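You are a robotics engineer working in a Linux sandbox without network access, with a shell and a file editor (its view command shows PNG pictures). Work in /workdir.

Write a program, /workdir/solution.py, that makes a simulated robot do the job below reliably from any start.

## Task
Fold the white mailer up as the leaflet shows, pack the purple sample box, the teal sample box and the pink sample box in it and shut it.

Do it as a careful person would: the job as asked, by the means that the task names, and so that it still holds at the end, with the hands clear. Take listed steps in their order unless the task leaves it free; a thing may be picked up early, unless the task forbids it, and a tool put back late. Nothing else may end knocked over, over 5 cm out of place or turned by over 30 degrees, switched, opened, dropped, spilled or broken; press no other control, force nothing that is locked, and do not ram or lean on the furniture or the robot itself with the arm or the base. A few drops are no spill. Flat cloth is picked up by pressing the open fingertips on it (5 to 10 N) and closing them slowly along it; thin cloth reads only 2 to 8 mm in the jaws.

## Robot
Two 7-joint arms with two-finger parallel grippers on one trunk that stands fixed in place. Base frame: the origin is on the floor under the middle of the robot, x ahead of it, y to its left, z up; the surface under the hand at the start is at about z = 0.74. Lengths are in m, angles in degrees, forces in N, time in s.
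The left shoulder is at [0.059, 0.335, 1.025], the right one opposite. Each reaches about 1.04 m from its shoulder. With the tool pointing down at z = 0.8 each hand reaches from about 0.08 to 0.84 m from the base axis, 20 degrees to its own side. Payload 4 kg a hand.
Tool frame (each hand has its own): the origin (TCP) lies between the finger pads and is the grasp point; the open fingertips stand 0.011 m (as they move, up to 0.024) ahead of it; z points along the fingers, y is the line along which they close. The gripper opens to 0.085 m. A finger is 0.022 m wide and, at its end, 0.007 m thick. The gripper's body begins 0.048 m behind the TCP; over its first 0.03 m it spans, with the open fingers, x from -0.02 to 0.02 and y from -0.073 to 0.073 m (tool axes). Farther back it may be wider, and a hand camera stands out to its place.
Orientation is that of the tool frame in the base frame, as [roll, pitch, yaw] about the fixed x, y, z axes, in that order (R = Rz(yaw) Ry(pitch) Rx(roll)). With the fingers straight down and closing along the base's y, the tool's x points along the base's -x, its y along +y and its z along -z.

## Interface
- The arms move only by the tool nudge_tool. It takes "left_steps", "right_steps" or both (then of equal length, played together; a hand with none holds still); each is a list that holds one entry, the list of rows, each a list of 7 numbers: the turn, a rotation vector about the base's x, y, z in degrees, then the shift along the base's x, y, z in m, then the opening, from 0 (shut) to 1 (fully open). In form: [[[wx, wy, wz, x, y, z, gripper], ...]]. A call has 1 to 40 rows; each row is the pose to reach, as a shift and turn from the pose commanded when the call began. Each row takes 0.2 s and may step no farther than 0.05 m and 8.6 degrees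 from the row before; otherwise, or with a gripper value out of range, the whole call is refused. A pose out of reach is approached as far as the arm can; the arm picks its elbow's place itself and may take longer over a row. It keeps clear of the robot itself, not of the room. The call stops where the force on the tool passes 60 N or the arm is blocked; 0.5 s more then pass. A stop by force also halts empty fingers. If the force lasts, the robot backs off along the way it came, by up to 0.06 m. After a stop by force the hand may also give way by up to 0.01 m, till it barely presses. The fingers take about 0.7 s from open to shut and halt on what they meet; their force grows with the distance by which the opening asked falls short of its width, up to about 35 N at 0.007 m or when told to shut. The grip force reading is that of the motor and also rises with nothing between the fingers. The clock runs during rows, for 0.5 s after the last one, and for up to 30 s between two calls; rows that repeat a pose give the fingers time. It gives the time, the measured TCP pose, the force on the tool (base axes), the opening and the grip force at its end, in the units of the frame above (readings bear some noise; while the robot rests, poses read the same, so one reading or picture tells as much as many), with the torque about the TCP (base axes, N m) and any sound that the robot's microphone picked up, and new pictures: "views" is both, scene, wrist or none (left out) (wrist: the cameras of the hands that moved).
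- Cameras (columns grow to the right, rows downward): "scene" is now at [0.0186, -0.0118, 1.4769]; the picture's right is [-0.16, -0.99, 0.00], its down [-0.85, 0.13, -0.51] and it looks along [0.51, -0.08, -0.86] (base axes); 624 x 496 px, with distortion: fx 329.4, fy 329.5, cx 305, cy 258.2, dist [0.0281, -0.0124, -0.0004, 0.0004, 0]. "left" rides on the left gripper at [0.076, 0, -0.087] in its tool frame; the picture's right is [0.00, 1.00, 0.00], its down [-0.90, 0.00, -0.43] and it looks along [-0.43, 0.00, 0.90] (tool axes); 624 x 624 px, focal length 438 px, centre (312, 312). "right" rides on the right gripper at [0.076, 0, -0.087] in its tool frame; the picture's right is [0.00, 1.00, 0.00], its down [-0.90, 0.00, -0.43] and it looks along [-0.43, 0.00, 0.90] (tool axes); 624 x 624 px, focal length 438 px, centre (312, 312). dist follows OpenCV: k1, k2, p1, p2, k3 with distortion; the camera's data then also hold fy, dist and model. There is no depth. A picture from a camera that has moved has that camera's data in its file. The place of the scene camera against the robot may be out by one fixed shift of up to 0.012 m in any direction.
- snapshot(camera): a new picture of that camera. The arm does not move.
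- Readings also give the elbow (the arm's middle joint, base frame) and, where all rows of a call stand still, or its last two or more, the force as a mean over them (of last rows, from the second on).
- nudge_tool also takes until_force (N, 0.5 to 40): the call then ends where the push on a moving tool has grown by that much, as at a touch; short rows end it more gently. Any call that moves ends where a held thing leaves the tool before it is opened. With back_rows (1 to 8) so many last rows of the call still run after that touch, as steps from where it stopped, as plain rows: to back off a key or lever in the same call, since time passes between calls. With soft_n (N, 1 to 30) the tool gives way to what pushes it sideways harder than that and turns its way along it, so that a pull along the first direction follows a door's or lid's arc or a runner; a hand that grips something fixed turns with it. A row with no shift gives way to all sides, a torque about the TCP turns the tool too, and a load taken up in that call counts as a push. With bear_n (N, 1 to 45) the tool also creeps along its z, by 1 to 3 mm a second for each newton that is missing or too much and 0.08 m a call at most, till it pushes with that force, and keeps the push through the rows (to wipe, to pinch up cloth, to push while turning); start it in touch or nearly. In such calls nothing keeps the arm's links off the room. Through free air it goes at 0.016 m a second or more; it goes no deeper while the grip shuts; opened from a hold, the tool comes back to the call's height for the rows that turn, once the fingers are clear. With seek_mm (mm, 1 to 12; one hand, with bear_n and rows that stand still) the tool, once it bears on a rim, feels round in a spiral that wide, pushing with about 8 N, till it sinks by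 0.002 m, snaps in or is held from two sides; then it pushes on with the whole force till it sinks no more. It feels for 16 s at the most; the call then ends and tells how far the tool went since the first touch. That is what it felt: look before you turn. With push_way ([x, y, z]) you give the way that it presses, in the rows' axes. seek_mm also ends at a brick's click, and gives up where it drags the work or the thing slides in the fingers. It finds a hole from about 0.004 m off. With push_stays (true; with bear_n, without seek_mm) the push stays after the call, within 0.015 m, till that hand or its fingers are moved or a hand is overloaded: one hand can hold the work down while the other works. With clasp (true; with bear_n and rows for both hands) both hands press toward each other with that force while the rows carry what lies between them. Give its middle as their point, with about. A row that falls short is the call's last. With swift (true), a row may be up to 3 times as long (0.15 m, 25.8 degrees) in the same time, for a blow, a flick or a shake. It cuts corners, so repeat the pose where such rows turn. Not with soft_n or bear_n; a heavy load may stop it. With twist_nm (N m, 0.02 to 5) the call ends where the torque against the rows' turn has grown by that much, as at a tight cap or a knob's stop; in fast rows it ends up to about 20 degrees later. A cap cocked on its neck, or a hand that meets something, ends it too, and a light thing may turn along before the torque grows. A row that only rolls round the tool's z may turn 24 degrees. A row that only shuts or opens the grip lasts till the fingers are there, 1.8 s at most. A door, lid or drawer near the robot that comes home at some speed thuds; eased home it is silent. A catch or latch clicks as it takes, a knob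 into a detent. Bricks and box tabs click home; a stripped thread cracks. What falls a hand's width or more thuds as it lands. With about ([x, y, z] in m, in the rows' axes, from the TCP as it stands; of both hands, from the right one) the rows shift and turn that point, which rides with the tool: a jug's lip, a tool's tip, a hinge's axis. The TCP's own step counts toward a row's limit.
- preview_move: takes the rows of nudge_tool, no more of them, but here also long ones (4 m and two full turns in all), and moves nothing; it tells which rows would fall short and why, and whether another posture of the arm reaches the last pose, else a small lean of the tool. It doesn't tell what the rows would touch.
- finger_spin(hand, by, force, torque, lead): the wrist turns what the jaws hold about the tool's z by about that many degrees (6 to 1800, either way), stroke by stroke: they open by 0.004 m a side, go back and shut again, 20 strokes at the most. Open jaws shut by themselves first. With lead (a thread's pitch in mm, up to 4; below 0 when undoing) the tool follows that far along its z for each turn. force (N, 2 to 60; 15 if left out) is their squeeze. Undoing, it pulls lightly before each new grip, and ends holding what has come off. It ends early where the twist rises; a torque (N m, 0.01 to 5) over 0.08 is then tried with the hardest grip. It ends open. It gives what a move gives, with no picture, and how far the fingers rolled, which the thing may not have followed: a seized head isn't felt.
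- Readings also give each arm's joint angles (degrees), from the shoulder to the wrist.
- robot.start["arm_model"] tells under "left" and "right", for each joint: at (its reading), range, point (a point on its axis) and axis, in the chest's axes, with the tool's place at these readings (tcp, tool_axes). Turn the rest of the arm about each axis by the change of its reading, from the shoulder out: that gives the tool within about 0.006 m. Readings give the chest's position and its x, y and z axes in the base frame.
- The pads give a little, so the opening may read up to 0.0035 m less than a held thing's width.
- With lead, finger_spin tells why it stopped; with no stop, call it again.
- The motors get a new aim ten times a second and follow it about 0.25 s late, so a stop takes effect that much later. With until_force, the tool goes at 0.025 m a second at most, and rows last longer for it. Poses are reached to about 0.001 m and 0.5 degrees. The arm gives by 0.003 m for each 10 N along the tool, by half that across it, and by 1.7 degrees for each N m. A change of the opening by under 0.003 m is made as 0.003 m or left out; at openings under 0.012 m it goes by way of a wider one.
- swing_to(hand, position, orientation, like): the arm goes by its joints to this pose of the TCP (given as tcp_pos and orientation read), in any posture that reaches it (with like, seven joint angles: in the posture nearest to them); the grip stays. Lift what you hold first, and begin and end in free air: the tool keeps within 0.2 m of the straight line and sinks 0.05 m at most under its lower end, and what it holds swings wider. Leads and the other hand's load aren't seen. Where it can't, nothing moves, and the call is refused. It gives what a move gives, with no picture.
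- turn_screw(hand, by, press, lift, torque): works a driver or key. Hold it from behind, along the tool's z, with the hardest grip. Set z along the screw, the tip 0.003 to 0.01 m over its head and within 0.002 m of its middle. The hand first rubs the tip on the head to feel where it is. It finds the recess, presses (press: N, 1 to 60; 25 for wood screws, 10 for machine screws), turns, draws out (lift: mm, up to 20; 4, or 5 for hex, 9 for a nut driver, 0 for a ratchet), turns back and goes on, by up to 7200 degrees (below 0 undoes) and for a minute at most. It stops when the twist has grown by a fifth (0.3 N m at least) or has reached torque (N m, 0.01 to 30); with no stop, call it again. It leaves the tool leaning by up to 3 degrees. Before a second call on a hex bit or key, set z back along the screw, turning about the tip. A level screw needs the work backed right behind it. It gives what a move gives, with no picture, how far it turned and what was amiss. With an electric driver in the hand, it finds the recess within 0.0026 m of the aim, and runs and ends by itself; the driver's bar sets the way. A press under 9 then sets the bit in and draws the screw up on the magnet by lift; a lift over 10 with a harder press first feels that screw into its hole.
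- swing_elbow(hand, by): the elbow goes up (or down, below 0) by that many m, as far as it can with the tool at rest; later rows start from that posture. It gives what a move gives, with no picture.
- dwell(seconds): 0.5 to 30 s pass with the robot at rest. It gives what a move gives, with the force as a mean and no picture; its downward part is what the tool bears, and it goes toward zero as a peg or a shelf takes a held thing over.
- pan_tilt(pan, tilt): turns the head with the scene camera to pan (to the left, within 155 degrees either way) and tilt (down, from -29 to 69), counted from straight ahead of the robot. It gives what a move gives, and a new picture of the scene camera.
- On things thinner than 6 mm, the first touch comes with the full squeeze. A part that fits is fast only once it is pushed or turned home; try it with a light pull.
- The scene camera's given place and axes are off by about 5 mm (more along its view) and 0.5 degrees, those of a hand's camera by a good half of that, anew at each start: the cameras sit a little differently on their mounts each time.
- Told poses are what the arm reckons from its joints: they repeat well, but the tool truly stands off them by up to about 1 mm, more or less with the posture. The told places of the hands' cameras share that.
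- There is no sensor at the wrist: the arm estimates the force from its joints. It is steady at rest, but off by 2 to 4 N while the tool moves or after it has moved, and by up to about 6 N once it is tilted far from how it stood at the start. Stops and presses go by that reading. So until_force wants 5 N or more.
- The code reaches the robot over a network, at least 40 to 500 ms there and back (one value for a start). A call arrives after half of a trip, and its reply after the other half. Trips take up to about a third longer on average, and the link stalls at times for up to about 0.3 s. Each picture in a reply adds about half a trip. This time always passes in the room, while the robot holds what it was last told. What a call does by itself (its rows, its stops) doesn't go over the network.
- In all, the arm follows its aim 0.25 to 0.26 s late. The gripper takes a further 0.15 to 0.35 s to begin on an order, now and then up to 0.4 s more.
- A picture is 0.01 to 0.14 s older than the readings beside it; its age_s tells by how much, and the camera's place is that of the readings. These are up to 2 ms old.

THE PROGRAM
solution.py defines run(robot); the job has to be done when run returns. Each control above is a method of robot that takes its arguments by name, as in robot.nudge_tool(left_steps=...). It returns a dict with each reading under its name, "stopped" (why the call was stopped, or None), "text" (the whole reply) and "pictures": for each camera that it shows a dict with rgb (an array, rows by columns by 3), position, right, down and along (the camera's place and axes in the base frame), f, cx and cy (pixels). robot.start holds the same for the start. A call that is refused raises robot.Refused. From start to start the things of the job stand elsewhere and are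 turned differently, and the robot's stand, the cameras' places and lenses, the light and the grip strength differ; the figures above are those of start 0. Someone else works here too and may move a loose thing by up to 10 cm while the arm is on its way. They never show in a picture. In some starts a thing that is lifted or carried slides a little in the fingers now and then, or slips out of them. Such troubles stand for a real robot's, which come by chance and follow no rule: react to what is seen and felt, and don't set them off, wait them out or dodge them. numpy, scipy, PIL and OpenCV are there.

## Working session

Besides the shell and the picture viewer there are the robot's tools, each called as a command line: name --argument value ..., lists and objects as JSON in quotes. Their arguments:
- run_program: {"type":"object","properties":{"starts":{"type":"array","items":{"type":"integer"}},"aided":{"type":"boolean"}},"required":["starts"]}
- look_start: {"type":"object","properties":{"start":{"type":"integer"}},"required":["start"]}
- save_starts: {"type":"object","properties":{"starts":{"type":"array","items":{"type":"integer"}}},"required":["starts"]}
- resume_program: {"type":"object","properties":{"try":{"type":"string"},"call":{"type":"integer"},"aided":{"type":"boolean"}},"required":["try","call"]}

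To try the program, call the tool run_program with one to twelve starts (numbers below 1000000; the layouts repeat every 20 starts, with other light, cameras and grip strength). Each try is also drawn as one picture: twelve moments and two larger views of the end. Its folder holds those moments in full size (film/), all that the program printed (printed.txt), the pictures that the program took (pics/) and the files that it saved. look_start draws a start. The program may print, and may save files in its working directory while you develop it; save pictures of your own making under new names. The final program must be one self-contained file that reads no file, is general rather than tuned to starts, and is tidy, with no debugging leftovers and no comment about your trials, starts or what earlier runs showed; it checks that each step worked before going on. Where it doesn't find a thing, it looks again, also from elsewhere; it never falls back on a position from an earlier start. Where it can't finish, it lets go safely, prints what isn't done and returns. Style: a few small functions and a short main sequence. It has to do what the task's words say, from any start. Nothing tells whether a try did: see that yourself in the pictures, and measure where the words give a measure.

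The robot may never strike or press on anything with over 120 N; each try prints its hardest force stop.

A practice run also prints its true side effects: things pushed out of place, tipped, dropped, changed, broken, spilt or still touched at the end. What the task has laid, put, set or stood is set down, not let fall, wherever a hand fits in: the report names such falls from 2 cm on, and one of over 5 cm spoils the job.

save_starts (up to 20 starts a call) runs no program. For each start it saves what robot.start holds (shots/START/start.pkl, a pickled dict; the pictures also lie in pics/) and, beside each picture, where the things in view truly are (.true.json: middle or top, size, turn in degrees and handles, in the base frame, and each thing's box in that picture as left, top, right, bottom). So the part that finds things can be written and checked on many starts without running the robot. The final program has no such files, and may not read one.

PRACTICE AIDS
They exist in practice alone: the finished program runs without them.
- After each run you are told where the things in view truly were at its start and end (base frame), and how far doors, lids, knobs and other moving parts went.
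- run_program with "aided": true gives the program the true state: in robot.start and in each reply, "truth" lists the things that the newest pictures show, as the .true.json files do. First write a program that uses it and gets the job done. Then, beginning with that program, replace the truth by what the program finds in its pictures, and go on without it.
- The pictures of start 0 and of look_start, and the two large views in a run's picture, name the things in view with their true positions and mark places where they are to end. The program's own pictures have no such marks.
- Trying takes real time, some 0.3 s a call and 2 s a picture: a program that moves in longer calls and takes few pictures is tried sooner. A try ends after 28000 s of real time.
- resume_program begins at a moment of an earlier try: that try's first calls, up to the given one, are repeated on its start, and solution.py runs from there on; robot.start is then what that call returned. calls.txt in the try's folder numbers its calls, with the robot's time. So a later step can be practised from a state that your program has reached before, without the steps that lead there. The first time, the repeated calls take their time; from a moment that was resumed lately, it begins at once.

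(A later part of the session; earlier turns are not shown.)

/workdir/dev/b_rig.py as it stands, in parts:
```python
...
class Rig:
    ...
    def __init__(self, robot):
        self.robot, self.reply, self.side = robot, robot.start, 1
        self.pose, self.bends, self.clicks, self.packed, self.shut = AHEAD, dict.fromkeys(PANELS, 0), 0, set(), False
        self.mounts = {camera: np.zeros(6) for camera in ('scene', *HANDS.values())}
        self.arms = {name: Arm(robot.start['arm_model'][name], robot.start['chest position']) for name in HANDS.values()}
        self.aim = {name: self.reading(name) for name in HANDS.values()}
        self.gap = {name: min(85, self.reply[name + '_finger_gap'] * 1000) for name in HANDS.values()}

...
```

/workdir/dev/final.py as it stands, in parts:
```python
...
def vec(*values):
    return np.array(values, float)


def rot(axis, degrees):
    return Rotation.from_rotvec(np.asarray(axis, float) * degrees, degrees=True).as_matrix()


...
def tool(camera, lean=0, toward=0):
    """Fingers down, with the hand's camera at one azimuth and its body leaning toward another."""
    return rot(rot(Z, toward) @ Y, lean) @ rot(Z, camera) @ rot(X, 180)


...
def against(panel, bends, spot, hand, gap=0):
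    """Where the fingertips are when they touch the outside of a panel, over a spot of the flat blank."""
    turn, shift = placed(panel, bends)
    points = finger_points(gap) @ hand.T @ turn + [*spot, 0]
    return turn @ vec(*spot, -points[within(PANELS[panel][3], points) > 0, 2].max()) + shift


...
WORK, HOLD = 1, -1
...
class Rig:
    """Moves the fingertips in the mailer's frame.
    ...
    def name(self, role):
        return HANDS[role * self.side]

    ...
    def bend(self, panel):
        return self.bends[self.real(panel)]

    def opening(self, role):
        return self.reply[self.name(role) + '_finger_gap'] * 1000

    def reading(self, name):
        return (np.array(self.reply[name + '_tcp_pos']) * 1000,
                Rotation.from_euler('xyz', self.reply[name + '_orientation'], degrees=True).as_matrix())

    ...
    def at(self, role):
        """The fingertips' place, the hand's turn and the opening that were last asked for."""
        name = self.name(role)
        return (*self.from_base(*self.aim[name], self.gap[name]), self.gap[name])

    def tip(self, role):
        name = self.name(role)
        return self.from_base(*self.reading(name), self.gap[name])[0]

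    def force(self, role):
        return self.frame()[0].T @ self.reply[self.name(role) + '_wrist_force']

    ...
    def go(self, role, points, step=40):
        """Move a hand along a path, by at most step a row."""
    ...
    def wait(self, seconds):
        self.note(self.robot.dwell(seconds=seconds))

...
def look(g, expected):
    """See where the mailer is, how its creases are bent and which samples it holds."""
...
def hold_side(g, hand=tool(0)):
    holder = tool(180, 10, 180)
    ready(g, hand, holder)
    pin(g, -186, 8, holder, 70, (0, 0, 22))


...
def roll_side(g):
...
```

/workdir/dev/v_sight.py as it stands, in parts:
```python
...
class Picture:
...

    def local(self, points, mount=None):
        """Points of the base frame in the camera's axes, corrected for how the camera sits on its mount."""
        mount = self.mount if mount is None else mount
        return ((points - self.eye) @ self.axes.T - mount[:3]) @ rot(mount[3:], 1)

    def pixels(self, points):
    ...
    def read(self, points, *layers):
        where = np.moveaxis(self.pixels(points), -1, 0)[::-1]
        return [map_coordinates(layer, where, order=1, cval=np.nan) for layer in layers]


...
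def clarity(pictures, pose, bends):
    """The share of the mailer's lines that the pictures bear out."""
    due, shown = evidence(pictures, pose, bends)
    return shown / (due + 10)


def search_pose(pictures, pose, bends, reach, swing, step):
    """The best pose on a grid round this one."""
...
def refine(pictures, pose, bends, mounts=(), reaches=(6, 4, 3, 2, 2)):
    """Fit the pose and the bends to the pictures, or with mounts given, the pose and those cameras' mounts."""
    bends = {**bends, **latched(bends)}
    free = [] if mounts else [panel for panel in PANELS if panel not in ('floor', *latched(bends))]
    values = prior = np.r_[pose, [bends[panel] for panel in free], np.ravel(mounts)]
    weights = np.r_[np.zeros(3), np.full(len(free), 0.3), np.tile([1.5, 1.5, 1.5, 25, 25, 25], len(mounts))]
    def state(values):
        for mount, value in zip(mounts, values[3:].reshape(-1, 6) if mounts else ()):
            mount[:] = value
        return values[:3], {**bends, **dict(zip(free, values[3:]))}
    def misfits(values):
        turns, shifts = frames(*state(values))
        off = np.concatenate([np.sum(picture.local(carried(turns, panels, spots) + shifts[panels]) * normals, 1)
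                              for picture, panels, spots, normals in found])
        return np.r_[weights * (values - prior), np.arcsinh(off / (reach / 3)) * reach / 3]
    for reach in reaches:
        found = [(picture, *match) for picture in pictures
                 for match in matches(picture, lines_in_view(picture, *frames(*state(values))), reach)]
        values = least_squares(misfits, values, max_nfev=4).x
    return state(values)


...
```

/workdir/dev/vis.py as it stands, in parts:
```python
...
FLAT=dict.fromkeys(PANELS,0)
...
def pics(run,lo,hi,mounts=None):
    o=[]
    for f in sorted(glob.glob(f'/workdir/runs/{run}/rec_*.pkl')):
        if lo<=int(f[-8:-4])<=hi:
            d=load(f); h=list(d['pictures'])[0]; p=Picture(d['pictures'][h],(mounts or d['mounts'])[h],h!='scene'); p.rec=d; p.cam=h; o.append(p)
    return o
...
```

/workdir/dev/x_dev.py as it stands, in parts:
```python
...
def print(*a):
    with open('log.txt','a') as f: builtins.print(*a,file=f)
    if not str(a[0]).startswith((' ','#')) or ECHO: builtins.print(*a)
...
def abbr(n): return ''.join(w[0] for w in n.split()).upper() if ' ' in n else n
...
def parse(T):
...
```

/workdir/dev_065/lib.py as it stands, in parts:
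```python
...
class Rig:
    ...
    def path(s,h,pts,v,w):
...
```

View /workdir/tmp/a.png

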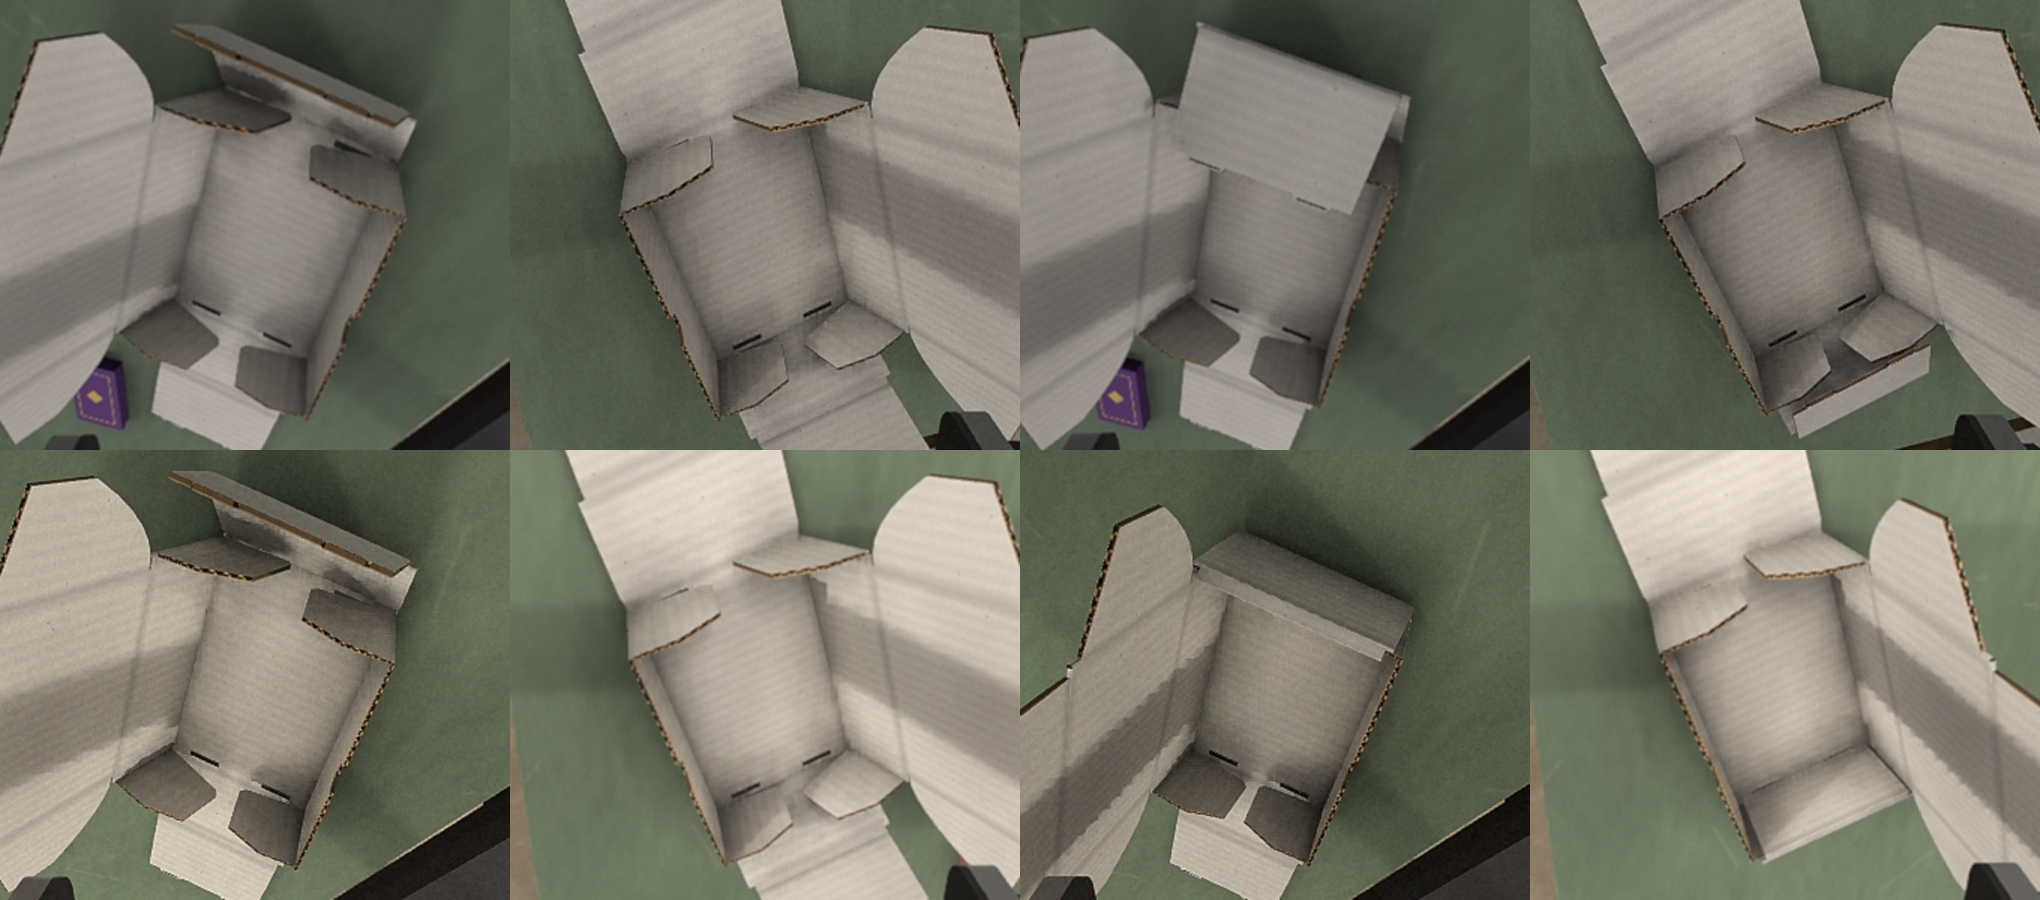

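```bash
cd /workdir; python3 - <<'EOF'
import glob,pickle,base64,sys,re
sys.path.insert(0,'.')
import numpy as np
for r in sorted(glob.glob('runs/06[5-9]*')):
    try: L=[l.split() for l in open(r+'/states.txt')]
    except: continue
    o=[]
    for tag,n,s in L:
        try: d=pickle.loads(base64.b64decode(s))
        except Exception as e: continue
        b=d['bends']
        if tag.startswith(('push_front','push_back','fold_ears','right_back','raise_side1','roll_side1')):
            o.append(f"{tag[:11]}:f{b['front']:.0f}b{b['back']:.0f}"+(f" RFE{b['right front ear']:.0f} RBE{b['right back ear']:.0f}" if 'raise' in tag else '')+(' CLICK' if d.get('clicks') and 'roll' in tag else ''))
    print(r[5:],' '.join(o))
EOF
for r in runs/06[5-9]*; do echo $r; grep -E "roll_over:[56]|pinch_wall:6|seat_tabs:2|flatten_ridge:1" $r/moves.txt 2>/dev/null | head -6 | sed 's/  */ /g; s/\[ /[/g; s/ \]/]/g' | cut -c1-120; done
```

```text
065_start21 push_front-:f75b-0 push_front-:f86b-0 push_back-1:f86b76 fold_ears1:f80b57 fold_ears-1:f81b59 right_back-:f81b76 raise_side1:f81b74 RFE92 RBE80 roll_side1:f88b88 CLICK
065_start33 push_front1:f84b0 push_back1:f84b76 fold_ears-1:f80b59 fold_ears1:f80b58 right_back1:f80b77 raise_side1:f80b75 RFE90 RBE82 roll_side1:f88b89 CLICK
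065_start39 push_front1:f84b0 push_back-1:f84b76 fold_ears1:f81b59 fold_ears-1:f80b59 right_back-:f80b77 raise_side1:f80b76 RFE91 RBE82 roll_side1:f88b89 CLICK
067_start21 push_front-:f73b0 push_front-:f86b0 push_back-1:f86b76 fold_ears1:f75b59 fold_ears-1:f82b60 right_back-:f82b77 raise_side1:f82b75 RFE96 RBE81 roll_side1:f87b89 CLICK
068_start23 push_front-:f74b-1 push_front-:f86b-1 push_back1:f86b76 fold_ears-1:f79b60 fold_ears1:f80b59 right_back1:f80b76 raise_side1:f80b75 RFE91 RBE80 roll_side1:f88b88 CLICK
068_start24 push_front-:f70b-0 push_front-:f84b0 push_back-1:f84b76 fold_ears1:f79b60 fold_ears-1:f80b60 right_back-:f80b77 raise_side1:f80b75 RFE92 RBE80 roll_side1:f84b89 roll_side1:f85b76 roll_side1:f85b76 roll_side1:f85b76 roll_side1:f88b90 CLICK
068_start26 push_front-:f75b-0 push_front-:f86b-0 push_back-1:f86b77 fold_ears1:f80b58 fold_ears-1:f84b62 right_back-:f84b77 raise_side1:f84b76 RFE90 RBE81 roll_side1:f88b89 CLICK
068_start27 push_front1:f83b-0 push_front1:f86b-1 push_back1:f86b76 fold_ears-1:f79b56 fold_ears1:f82b59 right_back1:f82b76 raise_side1:f82b75 RFE89 RBE80 roll_side1:f88b90 CLICK
068_start28 push_front-:f85b-0 push_back-1:f84b76 fold_ears1:f85b72 fold_ears1:f78b62 fold_ears-1:f72b73 fold_ears-1:f75b61 right_back-:f75b77 raise_side1:f74b76 RFE93 RBE81 roll_side1:f81b77 roll_side1:f82b77 roll_side1:f83b77 roll_side1:f84b77 roll_side1:f85b77
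068_start29 push_front1:f73b0 push_front1:f86b0 push_back1:f86b76 fold_ears-1:f81b57 fold_ears1:f82b60 right_back1:f82b77 raise_side1:f82b76 RFE90 RBE82 roll_side1:f88b89 CLICK
runs/065_start21
runs/065_start33
runs/065_start39
runs/066_start21
runs/066_start33
runs/067_start21
273 [733] flatten_ridge:1 R p[79.5 -11.9 66.1] e[3. 0.1 15.9] F[6.1 -8.7 36.2] g0
278 [751] roll_over:5 R p[69.7 -19.4 40.4] e[1.1 0.3 1.8] F[1.5 0.6 2.3] g32
279 [755] roll_over:6 R p[83.8 -19.1 33.3] e[-1.2 0.9 3.7] F[-4.2 0.7 4.9] g13
280 [756] pinch_wall:6 R p[85.1 -19.8 33.] e[0.1 0.2 3.4] F[-2.1 -1. 5.5] g10
285 [764] seat_tabs:2 R p[81.9 -10.2 64.7] e[-0.1 -0.2 12.7] F[-2.8 -4.8 29.4] g0
330 [888] flatten_ridge:1 L p[78.8 -12.3 64.7] e[2.3 -0.3 14.5] F[12. -0.4 30.8] g0
runs/068_start23
265 [751] flatten_ridge:1 R p[79.3 -11.7 66.7] e[2.8 0.3 16.5] F[11.6 -7.1 37.7] g0
270 [770] roll_over:5 R p[69.4 -18.1 40.] e[0.8 1.6 1.4] F[4.2 -1. 4.1] g34
271 [774] roll_over:6 R p[81.5 -17.9 32.7] e[-3.5 2.1 3.1] F[-2.5 0. 5.6] g16
272 [775] pinch_wall:6 R p[81.6 -18. 32.9] e[-3.4 2. 3.3] F[-2.3 -0.5 8.1] g16
274 [778] pinch_wall:6 R p[85. -18.6 29.1] e[-0. 1.4 -0.5] F[-0.1 -1. 0.2] g9
279 [786] seat_tabs:2 R p[80.7 -8.5 64.4] e[-1.3 1.5 12.4] F[2.7 -3.5 30.3] g0
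runs/068_start24
265 [707] flatten_ridge:1 R p[79.4 -11.4 67.2] e[2.9 0.6 17.] F[10. -8.6 39.9] g0
270 [725] roll_over:5 R p[68.6 -18.7 40.1] e[0. 1. 1.4] F[1.8 -1.4 4.9] g35
271 [729] roll_over:6 R p[81.2 -18.4 32.4] e[-3.8 1.6 2.8] F[-5.8 -0.4 8.9] g17
272 [729] pinch_wall:6 R p[81.3 -18.4 32.7] e[-3.7 1.6 3.1] F[-5.6 -0.4 9.1] g16
274 [733] pinch_wall:6 R p[84.2 -18.7 31.] e[-0.8 1.3 1.4] F[-1.9 2.1 3.5] g9
279 [741] seat_tabs:2 R p[81.7 -9.4 67.5] e[-0.3 0.6 15.5] F[2.7 -9.6 36.9] g0
runs/068_start26
261 [746] flatten_ridge:1 R p[79.1 -11.1 65.1] e[2.6 0.9 14.9] F[10.2 -7.3 37.7] g0
266 [764] roll_over:5 R p[68.4 -18.6 38.8] e[-0.1 1.1 0.2] F[2.9 -0.5 1.6] g34
267 [768] roll_over:6 R p[81.3 -17.2 32.2] e[-3.7 2.8 2.6] F[-4.1 3.1 5.4] g19
268 [769] pinch_wall:6 R p[81.3 -17.3 32.4] e[-3.7 2.7 2.8] F[-3.9 2.9 5.3] g19
270 [773] pinch_wall:6 R p[82.2 -17. 33.] e[-2.8 3. 3.4] F[-0.8 1.3 8.2] g16
272 [777] pinch_wall:6 R p[84.2 -18.5 30.] e[-0.8 1.5 0.4] F[-0.6 0.4 1.2] g9
runs/068_start27
264 [719] flatten_ridge:1 R p[78.7 -11.1 66.8] e[2.2 0.9 16.6] F[13.6 -3.2 38.3] g0
269 [737] roll_over:5 R p[68. -19.2 39.3] e[-0.6 0.5 0.7] F[1.2 -0.1 6.2] g34
270 [741] roll_over:6 R p[81.5 -19.2 32.8] e[-3.5 0.8 3.2] F[-5.9 0.6 5.9] g14
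271 [742] pinch_wall:6 R p[83. -19.3 32.9] e[-2. 0.7 3.3] F[-4.4 1.9 10.3] g9
276 [750] seat_tabs:2 R p[79.5 -9.3 64.8] e[-2.5 0.7 12.8] F[2.2 -2.4 28.3] g0
321 [860] flatten_ridge:1 L p[79.1 -12.4 65.3] e[2.6 -0.4 15.1] F[7.2 -6.1 37.5] g0
runs/068_start28
296 [821] flatten_ridge:1 R p[79.8 -12.3 67.6] e[3.3 -0.3 17.4] F[8.9 -10.2 43.5] g0
303 [841] roll_over:5 R p[70.1 -21. 38.9] e[1.5 -1.3 0.2] F[0.2 -2.3 2.5] g36
304 [845] roll_over:6 R p[82. -18.2 32.8] e[-3. 1.8 3.2] F[-6.4 -1. 6.8] g17
305 [846] pinch_wall:6 R p[82.3 -18.2 32.8] e[-2.7 1.8 3.2] F[-6.2 -0.9 6.6] g17
307 [848] pinch_wall:6 R p[85.3 -19.8 30.5] e[0.3 0.2 0.9] F[-3.1 0.4 4.9] g10
312 [857] seat_tabs:2 R p[74.8 -10.6 68.5] e[-7.2 -0.6 16.5] F[-8.7 -9.1 37.8] g0
runs/068_start29
261 [783] flatten_ridge:1 R p[79.4 -12.8 65.9] e[2.9 -0.8 15.7] F[10.7 -5.7 35.5] g0
266 [802] roll_over:5 R p[68.7 -19.3 40.1] e[0.1 0.3 1.5] F[0.2 0.5 2.9] g35
267 [806] roll_over:6 R p[81.6 -19.3 32.8] e[-3.4 0.7 3.2] F[-5. 1. 3.9] g18
268 [807] pinch_wall:6 R p[81.7 -19.4 33.] e[-3.4 0.6 3.4] F[-4.3 0.3 6.6] g18
270 [812] pinch_wall:6 R p[84.9 -20.2 31.6] e[-0.1 -0.2 2.] F[0.8 -1. 4.6] g10
275 [820] seat_tabs:2 R p[81.2 -10.2 64.8] e[-0.8 -0.2 12.8] F[5.4 -6.5 30.9] g0
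runs/069_start28
```

```bash
cd /workdir; cat > dev/trace.py <<'EOF'

TRACED=('hold_back','reach_ridge','flatten_ridge','roll_over','pinch_wall','seat_tabs','right_front')
_go2=Rig.go
def peek(g,tag):
    T={}
    for cam in ('scene',g.name(HOLD)):
        g.robot.snapshot(camera=cam); T.update({t['name']:t for t in g.robot.last.get('truth') or []})
    new,B=parse(T); s='right' if g.side==1 else 'left'
    d=np.r_[rot(Z,-g.pose[2])[:2,:2]@(new-g.pose)[:2],(new-g.pose)[2]] if new is not None else ''
    builtins.print(f"{tag:16s}",g.robot.n,d,' '.join(f"{abbr(n)}={B[n]:.0f}" for n in ('front','back',s+' front ear',s+' back ear',s+' outer',s+' top',s+' inner') if n in B),f"z{g.tip(WORK)[2]:.1f} g{g.opening(WORK):.0f} c{g.clicks}")
def go2(g,role,points,step=40):
    f=sys._getframe(1); who=f.f_code.co_name
    _go2(g,role,points,step)
    if who in TRACED: peek(g,f"{who}:{f.f_lineno-f.f_code.co_firstlineno}")
Rig.go=go2
EOF
cat > dev/t1.py <<'EOF'

def right_front(g):
    hand = tool(90)
    hold_side(g, hand)
    arc = [against('front', {'front': bend}, (30, -106), hand) for bend in np.linspace(g.bend('front') - 12, 94, 7)]
    g.go(WORK, [arc[0] + vec(0, -10, 90), arc[0] - 5 * Y] + arc)
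    g.wait(3)
    g.go(WORK, arc[::-2] + [[30, -90, 100]])
def run(robot):
    g=Rig(robot); g.side=1
    right_front(g); look(g,{'front':85})
    roll_side(g); look(g,{'right outer':90,'right top':93,'right inner':86,'front':89,'back':88})
EOF
dev/res 068_start28 raise_side1; dev/mk dev/trace.py dev/t1.py
```

```text
raise_side1 282
```

resume_program --try "068_start28" --call 282 --aided true

```text
start 28: the program ran to its end; ended at 936 s after 106 calls; force stops 0; side effects: none; picture: runs/070_start28/film.png
truly, at the start (base frame, m): white mailer middle [0.331, -0.073, 0.741], turned -77.0 degrees; purple sample box middle [0.411, 0.185, 0.748], turned 121.0 degrees; white mailer inside top [0.335, -0.072, 0.743], turned -77.0 degrees; teal sample box middle [0.583, 0.136, 0.748], turned -116.0 degrees; pink sample box middle [0.627, -0.176, 0.748], turned -85.0 degrees; white mailer left lid wing middle [0.478, 0.064, 0.741], turned to 0.0 degrees (shut 90.0, open 0.0); white mailer right lid wing middle [0.524, -0.131, 0.741], turned to 0.0 degrees (shut 90.0, open 0.0); white mailer right back ear middle [0.44, -0.161, 0.741], turned to 0.0 degrees (shut 90.0, open 0.0); white mailer left back ear middle [0.39, 0.053, 0.741], turned to 0.0 degrees (shut 90.0, open 0.0); white mailer right wall top middle [0.366, -0.224, 0.741], turned to 0.0 degrees (shut 90.0, open 0.0); white mailer right outer wall middle [0.358, -0.19, 0.741], turned to -0.0 degrees (shut 90.0, open 0.0); white mailer tuck flap middle [0.581, -0.015, 0.741], turned to -0.0 degrees (shut 90.0, open 0.0); white mailer right inner wall middle [0.374, -0.258, 0.741], turned to 0.0 degrees (shut 90.0, open 0.0); white mailer lid middle [0.501, -0.034, 0.741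], turned to -0.0 degrees (shut 90.0, open 0.0); white mailer back wall middle [0.417, -0.053, 0.741], turned to -0.0 degrees (shut 90.0, open 0.0); white mailer left inner wall middle [0.288, 0.111, 0.741], turned to 0.0 degrees (shut 90.0, open 0.0)
truly, at the end (base frame, m): white mailer middle [0.38, -0.049, 0.741], turned -72.0 degrees; purple sample box middle [0.411, 0.185, 0.748], turned 121.0 degrees; white mailer inside top [0.384, -0.047, 0.743], turned -72.0 degrees; teal sample box middle [0.583, 0.136, 0.748], turned -116.0 degrees; pink sample box middle [0.627, -0.176, 0.748], turned -85.0 degrees; white mailer tuck flap middle [0.433, -0.031, 0.942], turned to 0.9 degrees (shut 90.0, open 0.0); white mailer left lid wing middle [0.402, 0.064, 0.86], turned to 0.1 degrees (shut 90.0, open 0.0); white mailer right lid wing middle [0.466, -0.126, 0.86], turned to 0.2 degrees (shut 90.0, open 0.0); white mailer right wall top middle [0.407, -0.13, 0.804], turned to 93.2 degrees (shut 90.0, open 0.0); white mailer lid middle [0.434, -0.031, 0.859], turned to 0.8 degrees (shut 90.0, open 0.0); white mailer left front ear middle [0.322, 0.023, 0.773], turned to 87.3 degrees (shut 90.0, open 0.0); white mailer right front ear middle [0.376, -0.14, 0.773], turned to 89.5 degrees (shut 90.0, open 0.0); white mailer right outer wall middle [0.408, -0.133, 0.773], turned to 89.6 degrees (shut 90.0, open 0.0); white mailer right inner wall middle [0.406, -0.126, 0.773], turned to 86.2 degrees (shut 90.0, open 0.0); white mailer left back ear middle [0.382, 0.046, 0.772], turned to 81.3 degrees (shut 90.0, open 0.0); white mailer right back ear middle [0.437, -0.119, 0.772], turned to 89.5 degrees (shut 90.0, open 0.0)
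truly, parts that move: white mailer left lid wing turns from 90 (shut) to 0 (open) degrees: 0 at the start, 0 to 0.1 on the way, 0.1 at the end; white mailer right lid wing turns from 90 (shut) to 0 (open) degrees: 0 at the start, 0 to 0.3 on the way, 0.2 at the end; white mailer right back ear turns from 90 (shut) to 0 (open) degrees: 0 at the start, -2.1 to 139.8 on the way, 89.5 at the end; white mailer left back ear turns from 90 (shut) to 0 (open) degrees: 0 at the start, -1.3 to 139.4 on the way, 81.3 at the end; white mailer right wall top turns from 90 (shut) to 0 (open) degrees: 0 at the start, -0.5 to 94.3 on the way, 93.2 at the end; white mailer right outer wall turns from 90 (shut) to 0 (open) degrees: -0 at the start, -0.1 to 91.9 on the way, 89.6 at the end; white mailer tuck flap turns from 90 (shut) to 0 (open) degrees: -0 at the start, -2.2 to 1.4 on the way, 0.9 at the end; white mailer right inner wall turns from 90 (shut) to 0 (open) degrees: 0 at the start, 0 to 109.4 on the way, 86.2 at the end
right_front:4    292 [-0.1  3.   0. ] front=90 back=75 RFE=94 RBE=82 RO=49 RT=1 RI=27 z51.8 g0 c0
right_front:6    296 [-0.   3.1  0. ] front=85 back=75 RFE=94 RO=49 RT=1 RI=27 z100.0 g0 c0
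hold_back:10     313 [ 0.2  3.  -0. ] front=85 back=75 RBE=82 z230.3 g0 c0
hold_back:11     316 [-0.9  4.1  0.7] front=85 back=75 RBE=81 z230.3 g0 c0
hold_back:14     319 [-0.2  6.1  1.9] front=85 back=90 RFE=94 RBE=86 z230.2 g0 c0
hold_back:18     324 [0.4 8.1 1.9] front=85 back=89 RFE=94 z230.4 g0 c0
hold_back:19     327 [0.3 7.8 1.9] front=85 back=89 RFE=94 z230.3 g0 c0
reach_ridge:8    330 [-0.7  7.3  1.9] front=85 back=89 RFE=94 RBE=90 RO=90 RI=33 z81.1 g0 c0
reach_ridge:12   333 [-0.7  7.3  1.9] front=85 back=90 RFE=94 RBE=90 RO=90 RI=55 z71.7 g0 c0
flatten_ridge:1  336 [-0.5  7.5  1.9] front=85 back=89 RFE=94 RBE=96 RO=91 RT=93 RI=28 z64.6 g0 c0
flatten_ridge:4  340 [-0.4  7.2  1.9] front=85 back=89 RO=52 RI=28 z124.7 g0 c0
roll_over:3      343 [0.3 6.9 1.9] front=85 back=89 RFE=94 RBE=87 RO=60 RT=73 RI=36 z60.9 g56 c0
roll_over:4      346 [-1.5  6.7  1.1] front=85 back=89 RFE=94 RBE=90 RO=90 RT=58 RI=30 z64.3 g48 c0
roll_over:5      349 [-2.8  3.  -1.1] front=85 back=89 RFE=93 RBE=90 RO=90 RT=92 RI=44 z38.8 g34 c0
roll_over:6      352 [0.9 3.9 0.7] front=85 back=89 RFE=89 RBE=89 RO=89 RT=88 RI=78 z30.9 g19 c0
pinch_wall:6     355 [0.9 3.9 0.7] front=85 back=89 RFE=89 RBE=89 RO=89 RT=87 RI=78 z31.1 g19 c0
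pinch_wall:8     358 [1.3 6.3 1.9] front=85 back=89 RFE=89 RBE=89 RO=89 RT=82 RI=85 z29.5 g18 c0
pinch_wall:6     361 [-0.6  6.1  1. ] front=85 back=89 RFE=90 RBE=90 RO=90 RT=71 RI=109 z30.3 g10 c0
pinch_wall:8     364 [-1.   6.2  1.5] front=85 back=89 RFE=90 RBE=90 RO=90 RT=78 RI=101 z29.3 g16 c0
pinch_wall:11    367 [-1.   6.2  1.5] front=85 back=89 RFE=90 RBE=90 RO=90 RT=79 RI=100 z29.3 g45 c0
pinch_wall:12    370 [-0.9  6.2  1.5] front=85 back=89 RFE=90 RBE=90 RO=90 RT=79 RI=100 z89.3 g45 c0
seat_tabs:1      373 [-0.9  6.2  1.5] front=85 back=89 RFE=90 RBE=90 RO=90 RT=80 RI=100 z69.5 g0 c0
seat_tabs:2      376 [-0.9  6.2  1.5] front=88 back=89 RFE=90 RBE=90 RO=90 RT=94 RI=86 z64.6 g0 c2
seat_tabs:3      379 [-0.6  6.2  1.5] front=88 back=89 RFE=90 RO=90 RT=93 RI=86 z99.8 g0 c2
```

```bash
cd /workdir; cat > dev/t1.py <<'EOF'

def run(robot):
    g=Rig(robot); g.side=1
    peek(g,'start')
    roll_side(g)
EOF
dev/res 068_start24 roll_side1 329; dev/mk dev/trace.py dev/t1.py
```

```text
roll_side1 329
```

resume_program --try "068_start24" --call 329 --aided true

```text
start 24: the program ran to its end; ended at 962 s after 69 calls; force stops 0; side effects: mailer left back ear is still touched; picture: runs/071_start24/film.png
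truly, at the start (base frame, m): white mailer middle [0.35, -0.037, 0.741], turned -66.0 degrees; purple sample box middle [0.459, 0.244, 0.748], turned 129.0 degrees; white mailer inside top [0.354, -0.036, 0.743], turned -66.0 degrees; teal sample box middle [0.58, 0.247, 0.748], turned 158.0 degrees; pink sample box middle [0.597, -0.22, 0.748], turned 104.0 degrees; white mailer left lid wing middle [0.469, 0.125, 0.741], turned to 0.0 degrees (shut 90.0, open 0.0); white mailer left back ear middle [0.384, 0.098, 0.741], turned to 0.0 degrees (shut 90.0, open 0.0); white mailer right inner wall middle [0.427, -0.21, 0.741], turned to 0.0 degrees (shut 90.0, open 0.0); white mailer right wall top middle [0.413, -0.179, 0.741], turned to 0.0 degrees (shut 90.0, open 0.0); white mailer tuck flap middle [0.585, 0.067, 0.741], turned to -0.0 degrees (shut 90.0, open 0.0); white mailer right outer wall middle [0.399, -0.147, 0.741], turned to -0.0 degrees (shut 90.0, open 0.0); white mailer right back ear middle [0.474, -0.103, 0.741], turned to 0.0 degrees (shut 90.0, open 0.0); pinch roller middle [0.58, 0.43, 0.751], turned -90.0 degrees; white mailer lid middle [0.509, 0.033, 0.741], turned to -0.0 degrees (shut 90.0, open 0.0); roller bush middle [0.5, 0.47, 0.745], turned -90.0 degrees; post cap middle [0.655, 0.415, 0.748], turned 90.0 degrees
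truly, at the end (base frame, m): white mailer middle [0.36, -0.032, 0.742], turned -66.0 degrees; purple sample box middle [0.459, 0.244, 0.748], turned 129.0 degrees; white mailer inside top [0.363, -0.03, 0.743], turned -66.0 degrees; teal sample box middle [0.58, 0.247, 0.748], turned 158.0 degrees; white mailer left back ear middle [0.354, 0.06, 0.772], turned to 88.1 degrees (shut 90.0, open 0.0); white mailer left front ear middle [0.294, 0.032, 0.774], turned to 90.2 degrees (shut 90.0, open 0.0); white mailer right inner wall middle [0.399, -0.122, 0.809], turned to 65.3 degrees (shut 90.0, open 0.0); white mailer left outer wall middle [0.312, 0.078, 0.742], turned to 0.5 degrees (shut 90.0, open 0.0); white mailer left lid wing middle [0.372, 0.083, 0.86], turned to 0.1 degrees (shut 90.0, open 0.0); white mailer right lid wing middle [0.453, -0.101, 0.86], turned to -1.4 degrees (shut 90.0, open 0.0); white mailer right wall top middle [0.41, -0.148, 0.795], turned to 41.7 degrees (shut 90.0, open 0.0); white mailer right front ear middle [0.362, -0.123, 0.774], turned to 90.3 degrees (shut 90.0, open 0.0); white mailer left wall top middle [0.298, 0.11, 0.742], turned to 0.1 degrees (shut 90.0, open 0.0); white mailer back wall middle [0.412, -0.009, 0.773], turned to 89.4 degrees (shut 90.0, open 0.0); white mailer right outer wall middle [0.403, -0.131, 0.767], turned to 51.7 degrees (shut 90.0, open 0.0); white mailer right back ear middle [0.423, -0.098, 0.772], turned to 86.3 degrees (shut 90.0, open 0.0)
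truly, parts that move: white mailer left lid wing turns from 90 (shut) to 0 (open) degrees: 0 at the start, 0 to 0.1 on the way, 0.1 at the end; white mailer left back ear turns from 90 (shut) to 0 (open) degrees: 0 at the start, -1.3 to 139.7 on the way, 88.1 at the end; white mailer right inner wall turns from 90 (shut) to 0 (open) degrees: 0 at the start, 0 to 110.9 on the way, 65.3 at the end; white mailer right wall top turns from 90 (shut) to 0 (open) degrees: 0 at the start, -0.4 to 84.7 on the way, 41.7 at the end; white mailer tuck flap turns from 90 (shut) to 0 (open) degrees: -0 at the start, -1.6 to 1.3 on the way, 1 at the end; white mailer right outer wall turns from 90 (shut) to 0 (open) degrees: -0 at the start, -0.1 to 91.1 on the way, 51.7 at the end; white mailer right back ear turns from 90 (shut) to 0 (open) degrees: 0 at the start, -2.1 to 139.6 on the way, 86.3 at the end; white mailer lid turns from 90 (shut) to 0 (open) degrees: -0 at the start, -0 to 11.8 on the way, 0.1 at the end
start            331 [0.  1.7 0.4] front=84 back=76 RFE=88 RBE=80 RO=52 RT=48 RI=65 z299.9 g85 c0
hold_back:10     338 [0.1 2.  0.4] front=84 back=76 RO=53 RI=65 z230.5 g0 c0
hold_back:11     341 [-1.   2.8  0.8] front=84 back=76 RBE=80 z230.5 g0 c0
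hold_back:14     344 [-0.   5.1  2.2] front=84 back=91 RFE=88 RBE=87 z230.4 g0 c0
hold_back:18     349 [-0.7  6.2  2.2] front=84 back=90 RBE=86 z230.6 g0 c0
hold_back:19     352 [0.4 5.9 1.8] front=84 back=89 RBE=86 z230.5 g0 c0
reach_ridge:8    355 [0.3 6.6 2.2] front=84 back=89 RBE=90 RO=90 RT=48 RI=64 z55.2 g0 c0
reach_ridge:10   358 [-11.1   2.5  -2.4] front=85 back=91 RBE=93 RO=90 RT=48 RI=64 z66.0 g0 c0
flatten_ridge:1  361 [-12.4   3.6  -2.7] front=84 back=90 RBE=115 RO=91 RT=50 RI=64 z63.5 g0 c0
flatten_ridge:4  365 [-3.6 -0.3 -2.4] front=84 back=90 RO=51 RT=50 RI=64 z123.8 g0 c0
roll_over:3      368 [-3.4  0.3 -2.3] front=83 back=90 RFE=91 RBE=86 RO=51 RT=50 RI=66 z60.7 g56 c0
roll_over:4      371 [-4.7 -1.1 -3.4] front=83 back=90 RBE=89 RO=87 RT=50 RI=65 z63.9 g48 c0
roll_over:5      374 [-5.8 -2.2 -3.7] front=84 back=90 RBE=89 RO=87 RT=62 RI=80 z38.0 g34 c0
roll_over:6      377 [-0.9 -0.1 -1.5] front=84 back=89 RBE=90 RO=90 RT=70 RI=110 z29.8 g10 c0
pinch_wall:6     380 [-0.5 -0.2 -1.5] front=84 back=89 RBE=90 RO=90 RT=70 RI=110 z29.5 g10 c0
pinch_wall:8     383 [-1.3  2.7 -0.4] front=84 back=90 RBE=90 RO=90 RT=70 RI=106 z29.1 g16 c0
pinch_wall:11    386 [-1.4  3.6  0.4] front=84 back=90 RBE=89 RO=88 RT=68 RI=88 z29.4 g45 c0
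pinch_wall:12    389 [0.4 5.9 1.8] front=84 back=90 RFE=87 RO=52 RT=50 RI=65 z89.6 g45 c0
seat_tabs:1      392 [0.7 6.2 1.8] front=84 back=89 RFE=88 RBE=86 RO=52 RT=51 RI=67 z69.7 g0 c0
seat_tabs:2      395 [0.6 5.9 2.2] front=84 back=89 RFE=100 RBE=87 RO=59 RT=37 RI=82 z66.4 g0 c0
seat_tabs:3      398 [0.6 6.2 2.2] front=85 back=89 RFE=90 RO=52 RT=42 RI=65 z99.1 g0 c0
```

```bash
cd /workdir; cat > dev/t1.py <<'EOF'

def run(robot):
    g=Rig(robot); g.side=1
    g.aim={n:g.reading(n) for n in g.aim}; g.gap={'left':0,'right':0}
    peek(g,'start')
    for d in (5,5,5,5):
        g.go(WORK,[g.at(WORK)[0]-d*Z],step=3); peek(g,f'down {g.force(WORK)}')
    tip,hand,_=g.at(WORK)
    g.go(WORK,[(g.tip(WORK)-3*Z,hand,0)]); peek(g,'ease')
    g.go(WORK,[(g.tip(WORK),hand,45)]); peek(g,'open')
    g.go(WORK,[g.tip(WORK)+60*Z],step=20); peek(g,'up')
EOF
dev/mk dev/trace.py dev/t1.py; sed -n 376,381p runs/071_start24/calls.txt | cut -c1-100
```

```text
376 950.3 s snapshot
377 950.4 s snapshot
378 951.6 s nudge_tool
379 951.6 s snapshot
380 951.7 s snapshot
381 954.2 s nudge_tool
```

resume_program --try "071_start24" --call 378 --aided true

```text
start 24: the program ran to its end; ended at 960 s after 23 calls; force stops 0; side effects: mailer left back ear is still touched; picture: runs/072_start24/film.png
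truly, at the start (base frame, m): white mailer middle [0.35, -0.037, 0.741], turned -66.0 degrees; purple sample box middle [0.459, 0.244, 0.748], turned 129.0 degrees; white mailer inside top [0.354, -0.036, 0.743], turned -66.0 degrees; teal sample box middle [0.58, 0.247, 0.748], turned 158.0 degrees; pink sample box middle [0.597, -0.22, 0.748], turned 104.0 degrees; white mailer left lid wing middle [0.469, 0.125, 0.741], turned to 0.0 degrees (shut 90.0, open 0.0); white mailer left back ear middle [0.384, 0.098, 0.741], turned to 0.0 degrees (shut 90.0, open 0.0); white mailer right inner wall middle [0.427, -0.21, 0.741], turned to 0.0 degrees (shut 90.0, open 0.0); white mailer right wall top middle [0.413, -0.179, 0.741], turned to 0.0 degrees (shut 90.0, open 0.0); white mailer tuck flap middle [0.585, 0.067, 0.741], turned to -0.0 degrees (shut 90.0, open 0.0); white mailer right outer wall middle [0.399, -0.147, 0.741], turned to -0.0 degrees (shut 90.0, open 0.0); white mailer right back ear middle [0.474, -0.103, 0.741], turned to 0.0 degrees (shut 90.0, open 0.0); pinch roller middle [0.58, 0.43, 0.751], turned -90.0 degrees; white mailer lid middle [0.509, 0.033, 0.741], turned to -0.0 degrees (shut 90.0, open 0.0); roller bush middle [0.5, 0.47, 0.745], turned -90.0 degrees; post cap middle [0.655, 0.415, 0.748], turned 90.0 degrees
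truly, at the end (base frame, m): white mailer middle [0.354, -0.031, 0.742], turned -69.0 degrees; purple sample box middle [0.459, 0.244, 0.748], turned 129.0 degrees; white mailer inside top [0.358, -0.029, 0.743], turned -69.0 degrees; teal sample box middle [0.58, 0.247, 0.748], turned 158.0 degrees; pink sample box middle [0.597, -0.22, 0.748], turned 104.0 degrees; white mailer left back ear middle [0.354, 0.059, 0.772], turned to 91.0 degrees (shut 90.0, open 0.0); white mailer right wall top middle [0.384, -0.111, 0.805], turned to 81.8 degrees (shut 90.0, open 0.0); white mailer left front ear middle [0.294, 0.037, 0.773], turned to 90.3 degrees (shut 90.0, open 0.0); white mailer left outer wall middle [0.312, 0.082, 0.742], turned to 0.5 degrees (shut 90.0, open 0.0); white mailer right front ear middle [0.354, -0.122, 0.773], turned to 89.5 degrees (shut 90.0, open 0.0); white mailer right inner wall middle [0.383, -0.107, 0.775], turned to 97.5 degrees (shut 90.0, open 0.0); white mailer right outer wall middle [0.386, -0.114, 0.773], turned to 89.6 degrees (shut 90.0, open 0.0); white mailer left lid wing middle [0.373, 0.083, 0.86], turned to 0.1 degrees (shut 90.0, open 0.0); white mailer right lid wing middle [0.444, -0.105, 0.86], turned to -1.4 degrees (shut 90.0, open 0.0); white mailer left wall top middle [0.3, 0.114, 0.742], turned to 0.1 degrees (shut 90.0, open 0.0); white mailer right back ear middle [0.414, -0.099, 0.772], turned to 89.5 degrees (shut 90.0, open 0.0)
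truly, parts that move: white mailer left lid wing turns from 90 (shut) to 0 (open) degrees: 0 at the start, 0 to 0.1 on the way, 0.1 at the end; white mailer left back ear turns from 90 (shut) to 0 (open) degrees: 0 at the start, 0 to 95.1 on the way, 91 at the end; white mailer right inner wall turns from 90 (shut) to 0 (open) degrees: 0 at the start, 0 to 110.5 on the way, 97.5 at the end; white mailer right wall top turns from 90 (shut) to 0 (open) degrees: 0 at the start, 0 to 82.8 on the way, 81.8 at the end; white mailer tuck flap turns from 90 (shut) to 0 (open) degrees: -0 at the start, -0 to 1 on the way, 1 at the end; white mailer right outer wall turns from 90 (shut) to 0 (open) degrees: -0 at the start, -0 to 91.1 on the way, 89.6 at the end; white mailer right back ear turns from 90 (shut) to 0 (open) degrees: 0 at the start, 0 to 114.8 on the way, 89.5 at the end; white mailer lid turns from 90 (shut) to 0 (open) degrees: -0 at the start, -0 to 0.5 on the way, 0.1 at the end
start            331 [-0.5 -0.2 -1.5] front=84 back=90 RFE=90 RBE=90 RO=90 RT=70 RI=110 z29.3 g10 c0
down [-2.2  0.  13.9] 334 [-0.9 -0.3 -1.2] front=84 back=89 RFE=90 RBE=90 RO=90 RT=70 RI=110 z28.8 g10 c0
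down [-2.8 -2.3 25.8] 337 [-1.1 -0.2 -1.2] front=84 back=89 RFE=90 RBE=90 RO=90 RT=70 RI=110 z28.7 g10 c0
down [-0.2 -5.1 34.8] 340 [-1.1 -0.2 -1.2] front=84 back=89 RFE=90 RBE=90 RO=90 RT=77 RI=103 z28.1 g10 c0
down [ 0.3 -5.9 41.7] 343 [-1.1 -0.2 -1.2] front=87 back=89 RFE=90 RBE=90 RO=90 RT=82 RI=98 z26.0 g10 c2
ease             346 [-1.2  0.6 -0.8] front=88 back=89 RFE=90 RBE=90 RO=90 RT=83 RI=98 z25.9 g10 c2
open             349 [-2.4  1.6 -0.8] front=88 back=90 RFE=90 RBE=90 RO=90 RT=82 RI=98 z25.5 g45 c2
up               352 [-2.3  2.  -0.8] front=88 back=90 RFE=90 RBE=90 RO=90 RT=82 RI=98 z85.2 g45 c2
```

```bash
cd /workdir; cp -r dev dev_068 2>/dev/null; python3 - <<'EOF'
import re
p='dev/v_sight.py'; s=open(p).read()
s=s.replace('''    def local(self, points, mount=None):
        """Points of the base frame in the camera's axes, corrected for how the camera sits on its mount."""
        mount = self.mount if mount is None else mount
        return ((points - self.eye) @ self.axes.T - mount[:3]) @ rot(mount[3:], 1)
''','''    def local(self, points):
        """Points of the base frame in the camera's axes, corrected for how it sits on its mount and its arm stands."""
        return ((points - self.eye - (*self.mount[6:], 0)) @ self.axes.T - self.mount[:3]) @ rot(self.mount[3:6], 1)
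''')
s=s.replace("np.tile([1.5, 1.5, 1.5, 25, 25, 25], len(mounts))","np.tile([1.5, 1.5, 1.5, 25, 25, 25, 2, 2], len(mounts))").replace("values[3:].reshape(-1, 6)","values[3:].reshape(-1, 8)")
open(p,'w').write(s)
p='dev/b_rig.py'; s=open(p).read()
s=s.replace("camera: np.zeros(6)","camera: np.zeros(8)")
open(p,'w').write(s)
EOF
echo 'STATE=""' > dev/state.py; dev/mk; dev/py <<'EOF'
from vis import *
for run in ['067_start21']+[f'068_start{i}' for i in (23,24,26,27,28,29)]:
    M={h:np.zeros(8) for h in('left','right','scene')}
    A=pics(run,0,35,M); P=[p for p in A if p.cam!='scene']
    T={}
    for p in A: T.update(p.rec['truth'])
    true=parse(T)[0]
    pose,_=refine(P,search_pose(P,P[0].rec['pose'],FLAT,36,7.2,6),FLAT,[M['left'],M['right']],(10,8,6,4,3,2,2))
    print(run,len(P),pose-true,'q',np.array([clarity([p],pose,FLAT) for p in P])*10,'L',M['left'][:3],M['left'][3:6]*10,M['left'][6:],'R',M['right'][:3],M['right'][3:6]*10,M['right'][6:])
EOF
```

```text
067_start21 6 [-0.3  1.3 -0. ] q [9.4 9.3 9.4 9.3 9.  9.2] L [ 0.8 -5.4  2. ] [ 2.5  0.7 -1. ] [ 1.  -0.4] R [-1.6 -1.3  1.7] [ 0.7 -0.9  0.4] [-1.   0.4]
068_start23 6 [-0.2  0.3  0.1] q [9.  9.3 8.9 9.3 9.  9. ] L [2.1 1.3 4.8] [-0.9  1.   2.6] [-0.4 -0.2] R [ 0.2 -1.5 -5.3] [ 1.6  0.6 -1.9] [0.4 0.2]
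068_start24 6 [-0.6  0.5 -0.4] q [9.4 9.3 9.4 9.3 9.  9. ] L [ 0.6  2.  -1.7] [0.  0.7 1.6] [1.2 0.5] R [-0.4  0.1  0.1] [-0.2 -0.2 -1.5] [-1.2 -0.5]
068_start26 6 [ 0.7 -0.1 -0.2] q [9.4 9.3 9.4 9.3 9.  9. ] L [ 0.6 -2.8  0. ] [1.2 0.4 2.1] [-0.7 -0.1] R [0.8 0.7 3. ] [ 0.2  0.7 -1.3] [0.7 0.1]
068_start27 6 [-0.7  0.3  0.1] q [9.4 9.3 9.4 9.3 8.9 9. ] L [ 0.   0.5 -4.7] [-0.1  0.3  1.1] [ 0.7 -0. ] R [ 1.1  1.4 -1.3] [-0.6 -0.2 -0.3] [-0.7  0. ]
068_start28 6 [-1.7 -0.5  0.1] q [9.4 9.3 9.4 9.3 9.  8.9] L [ 2.1  4.3 -2.7] [-1.   2.1 -0.5] [1.3 1. ] R [-3.3 -1.4 -1.4] [ 0.8 -0.5  2.2] [-1.3 -1. ]
068_start29 6 [-0.1  1.2 -0.1] q [9.4 9.3 9.4 9.3 8.9 9.1] L [ 1.4 -2.3  1.5] [ 0.5  1.9 -0.6] [1.  0.2] R [-2.6 -1.7  2.2] [ 0.9 -0.4  1.2] [-1.  -0.2]
```

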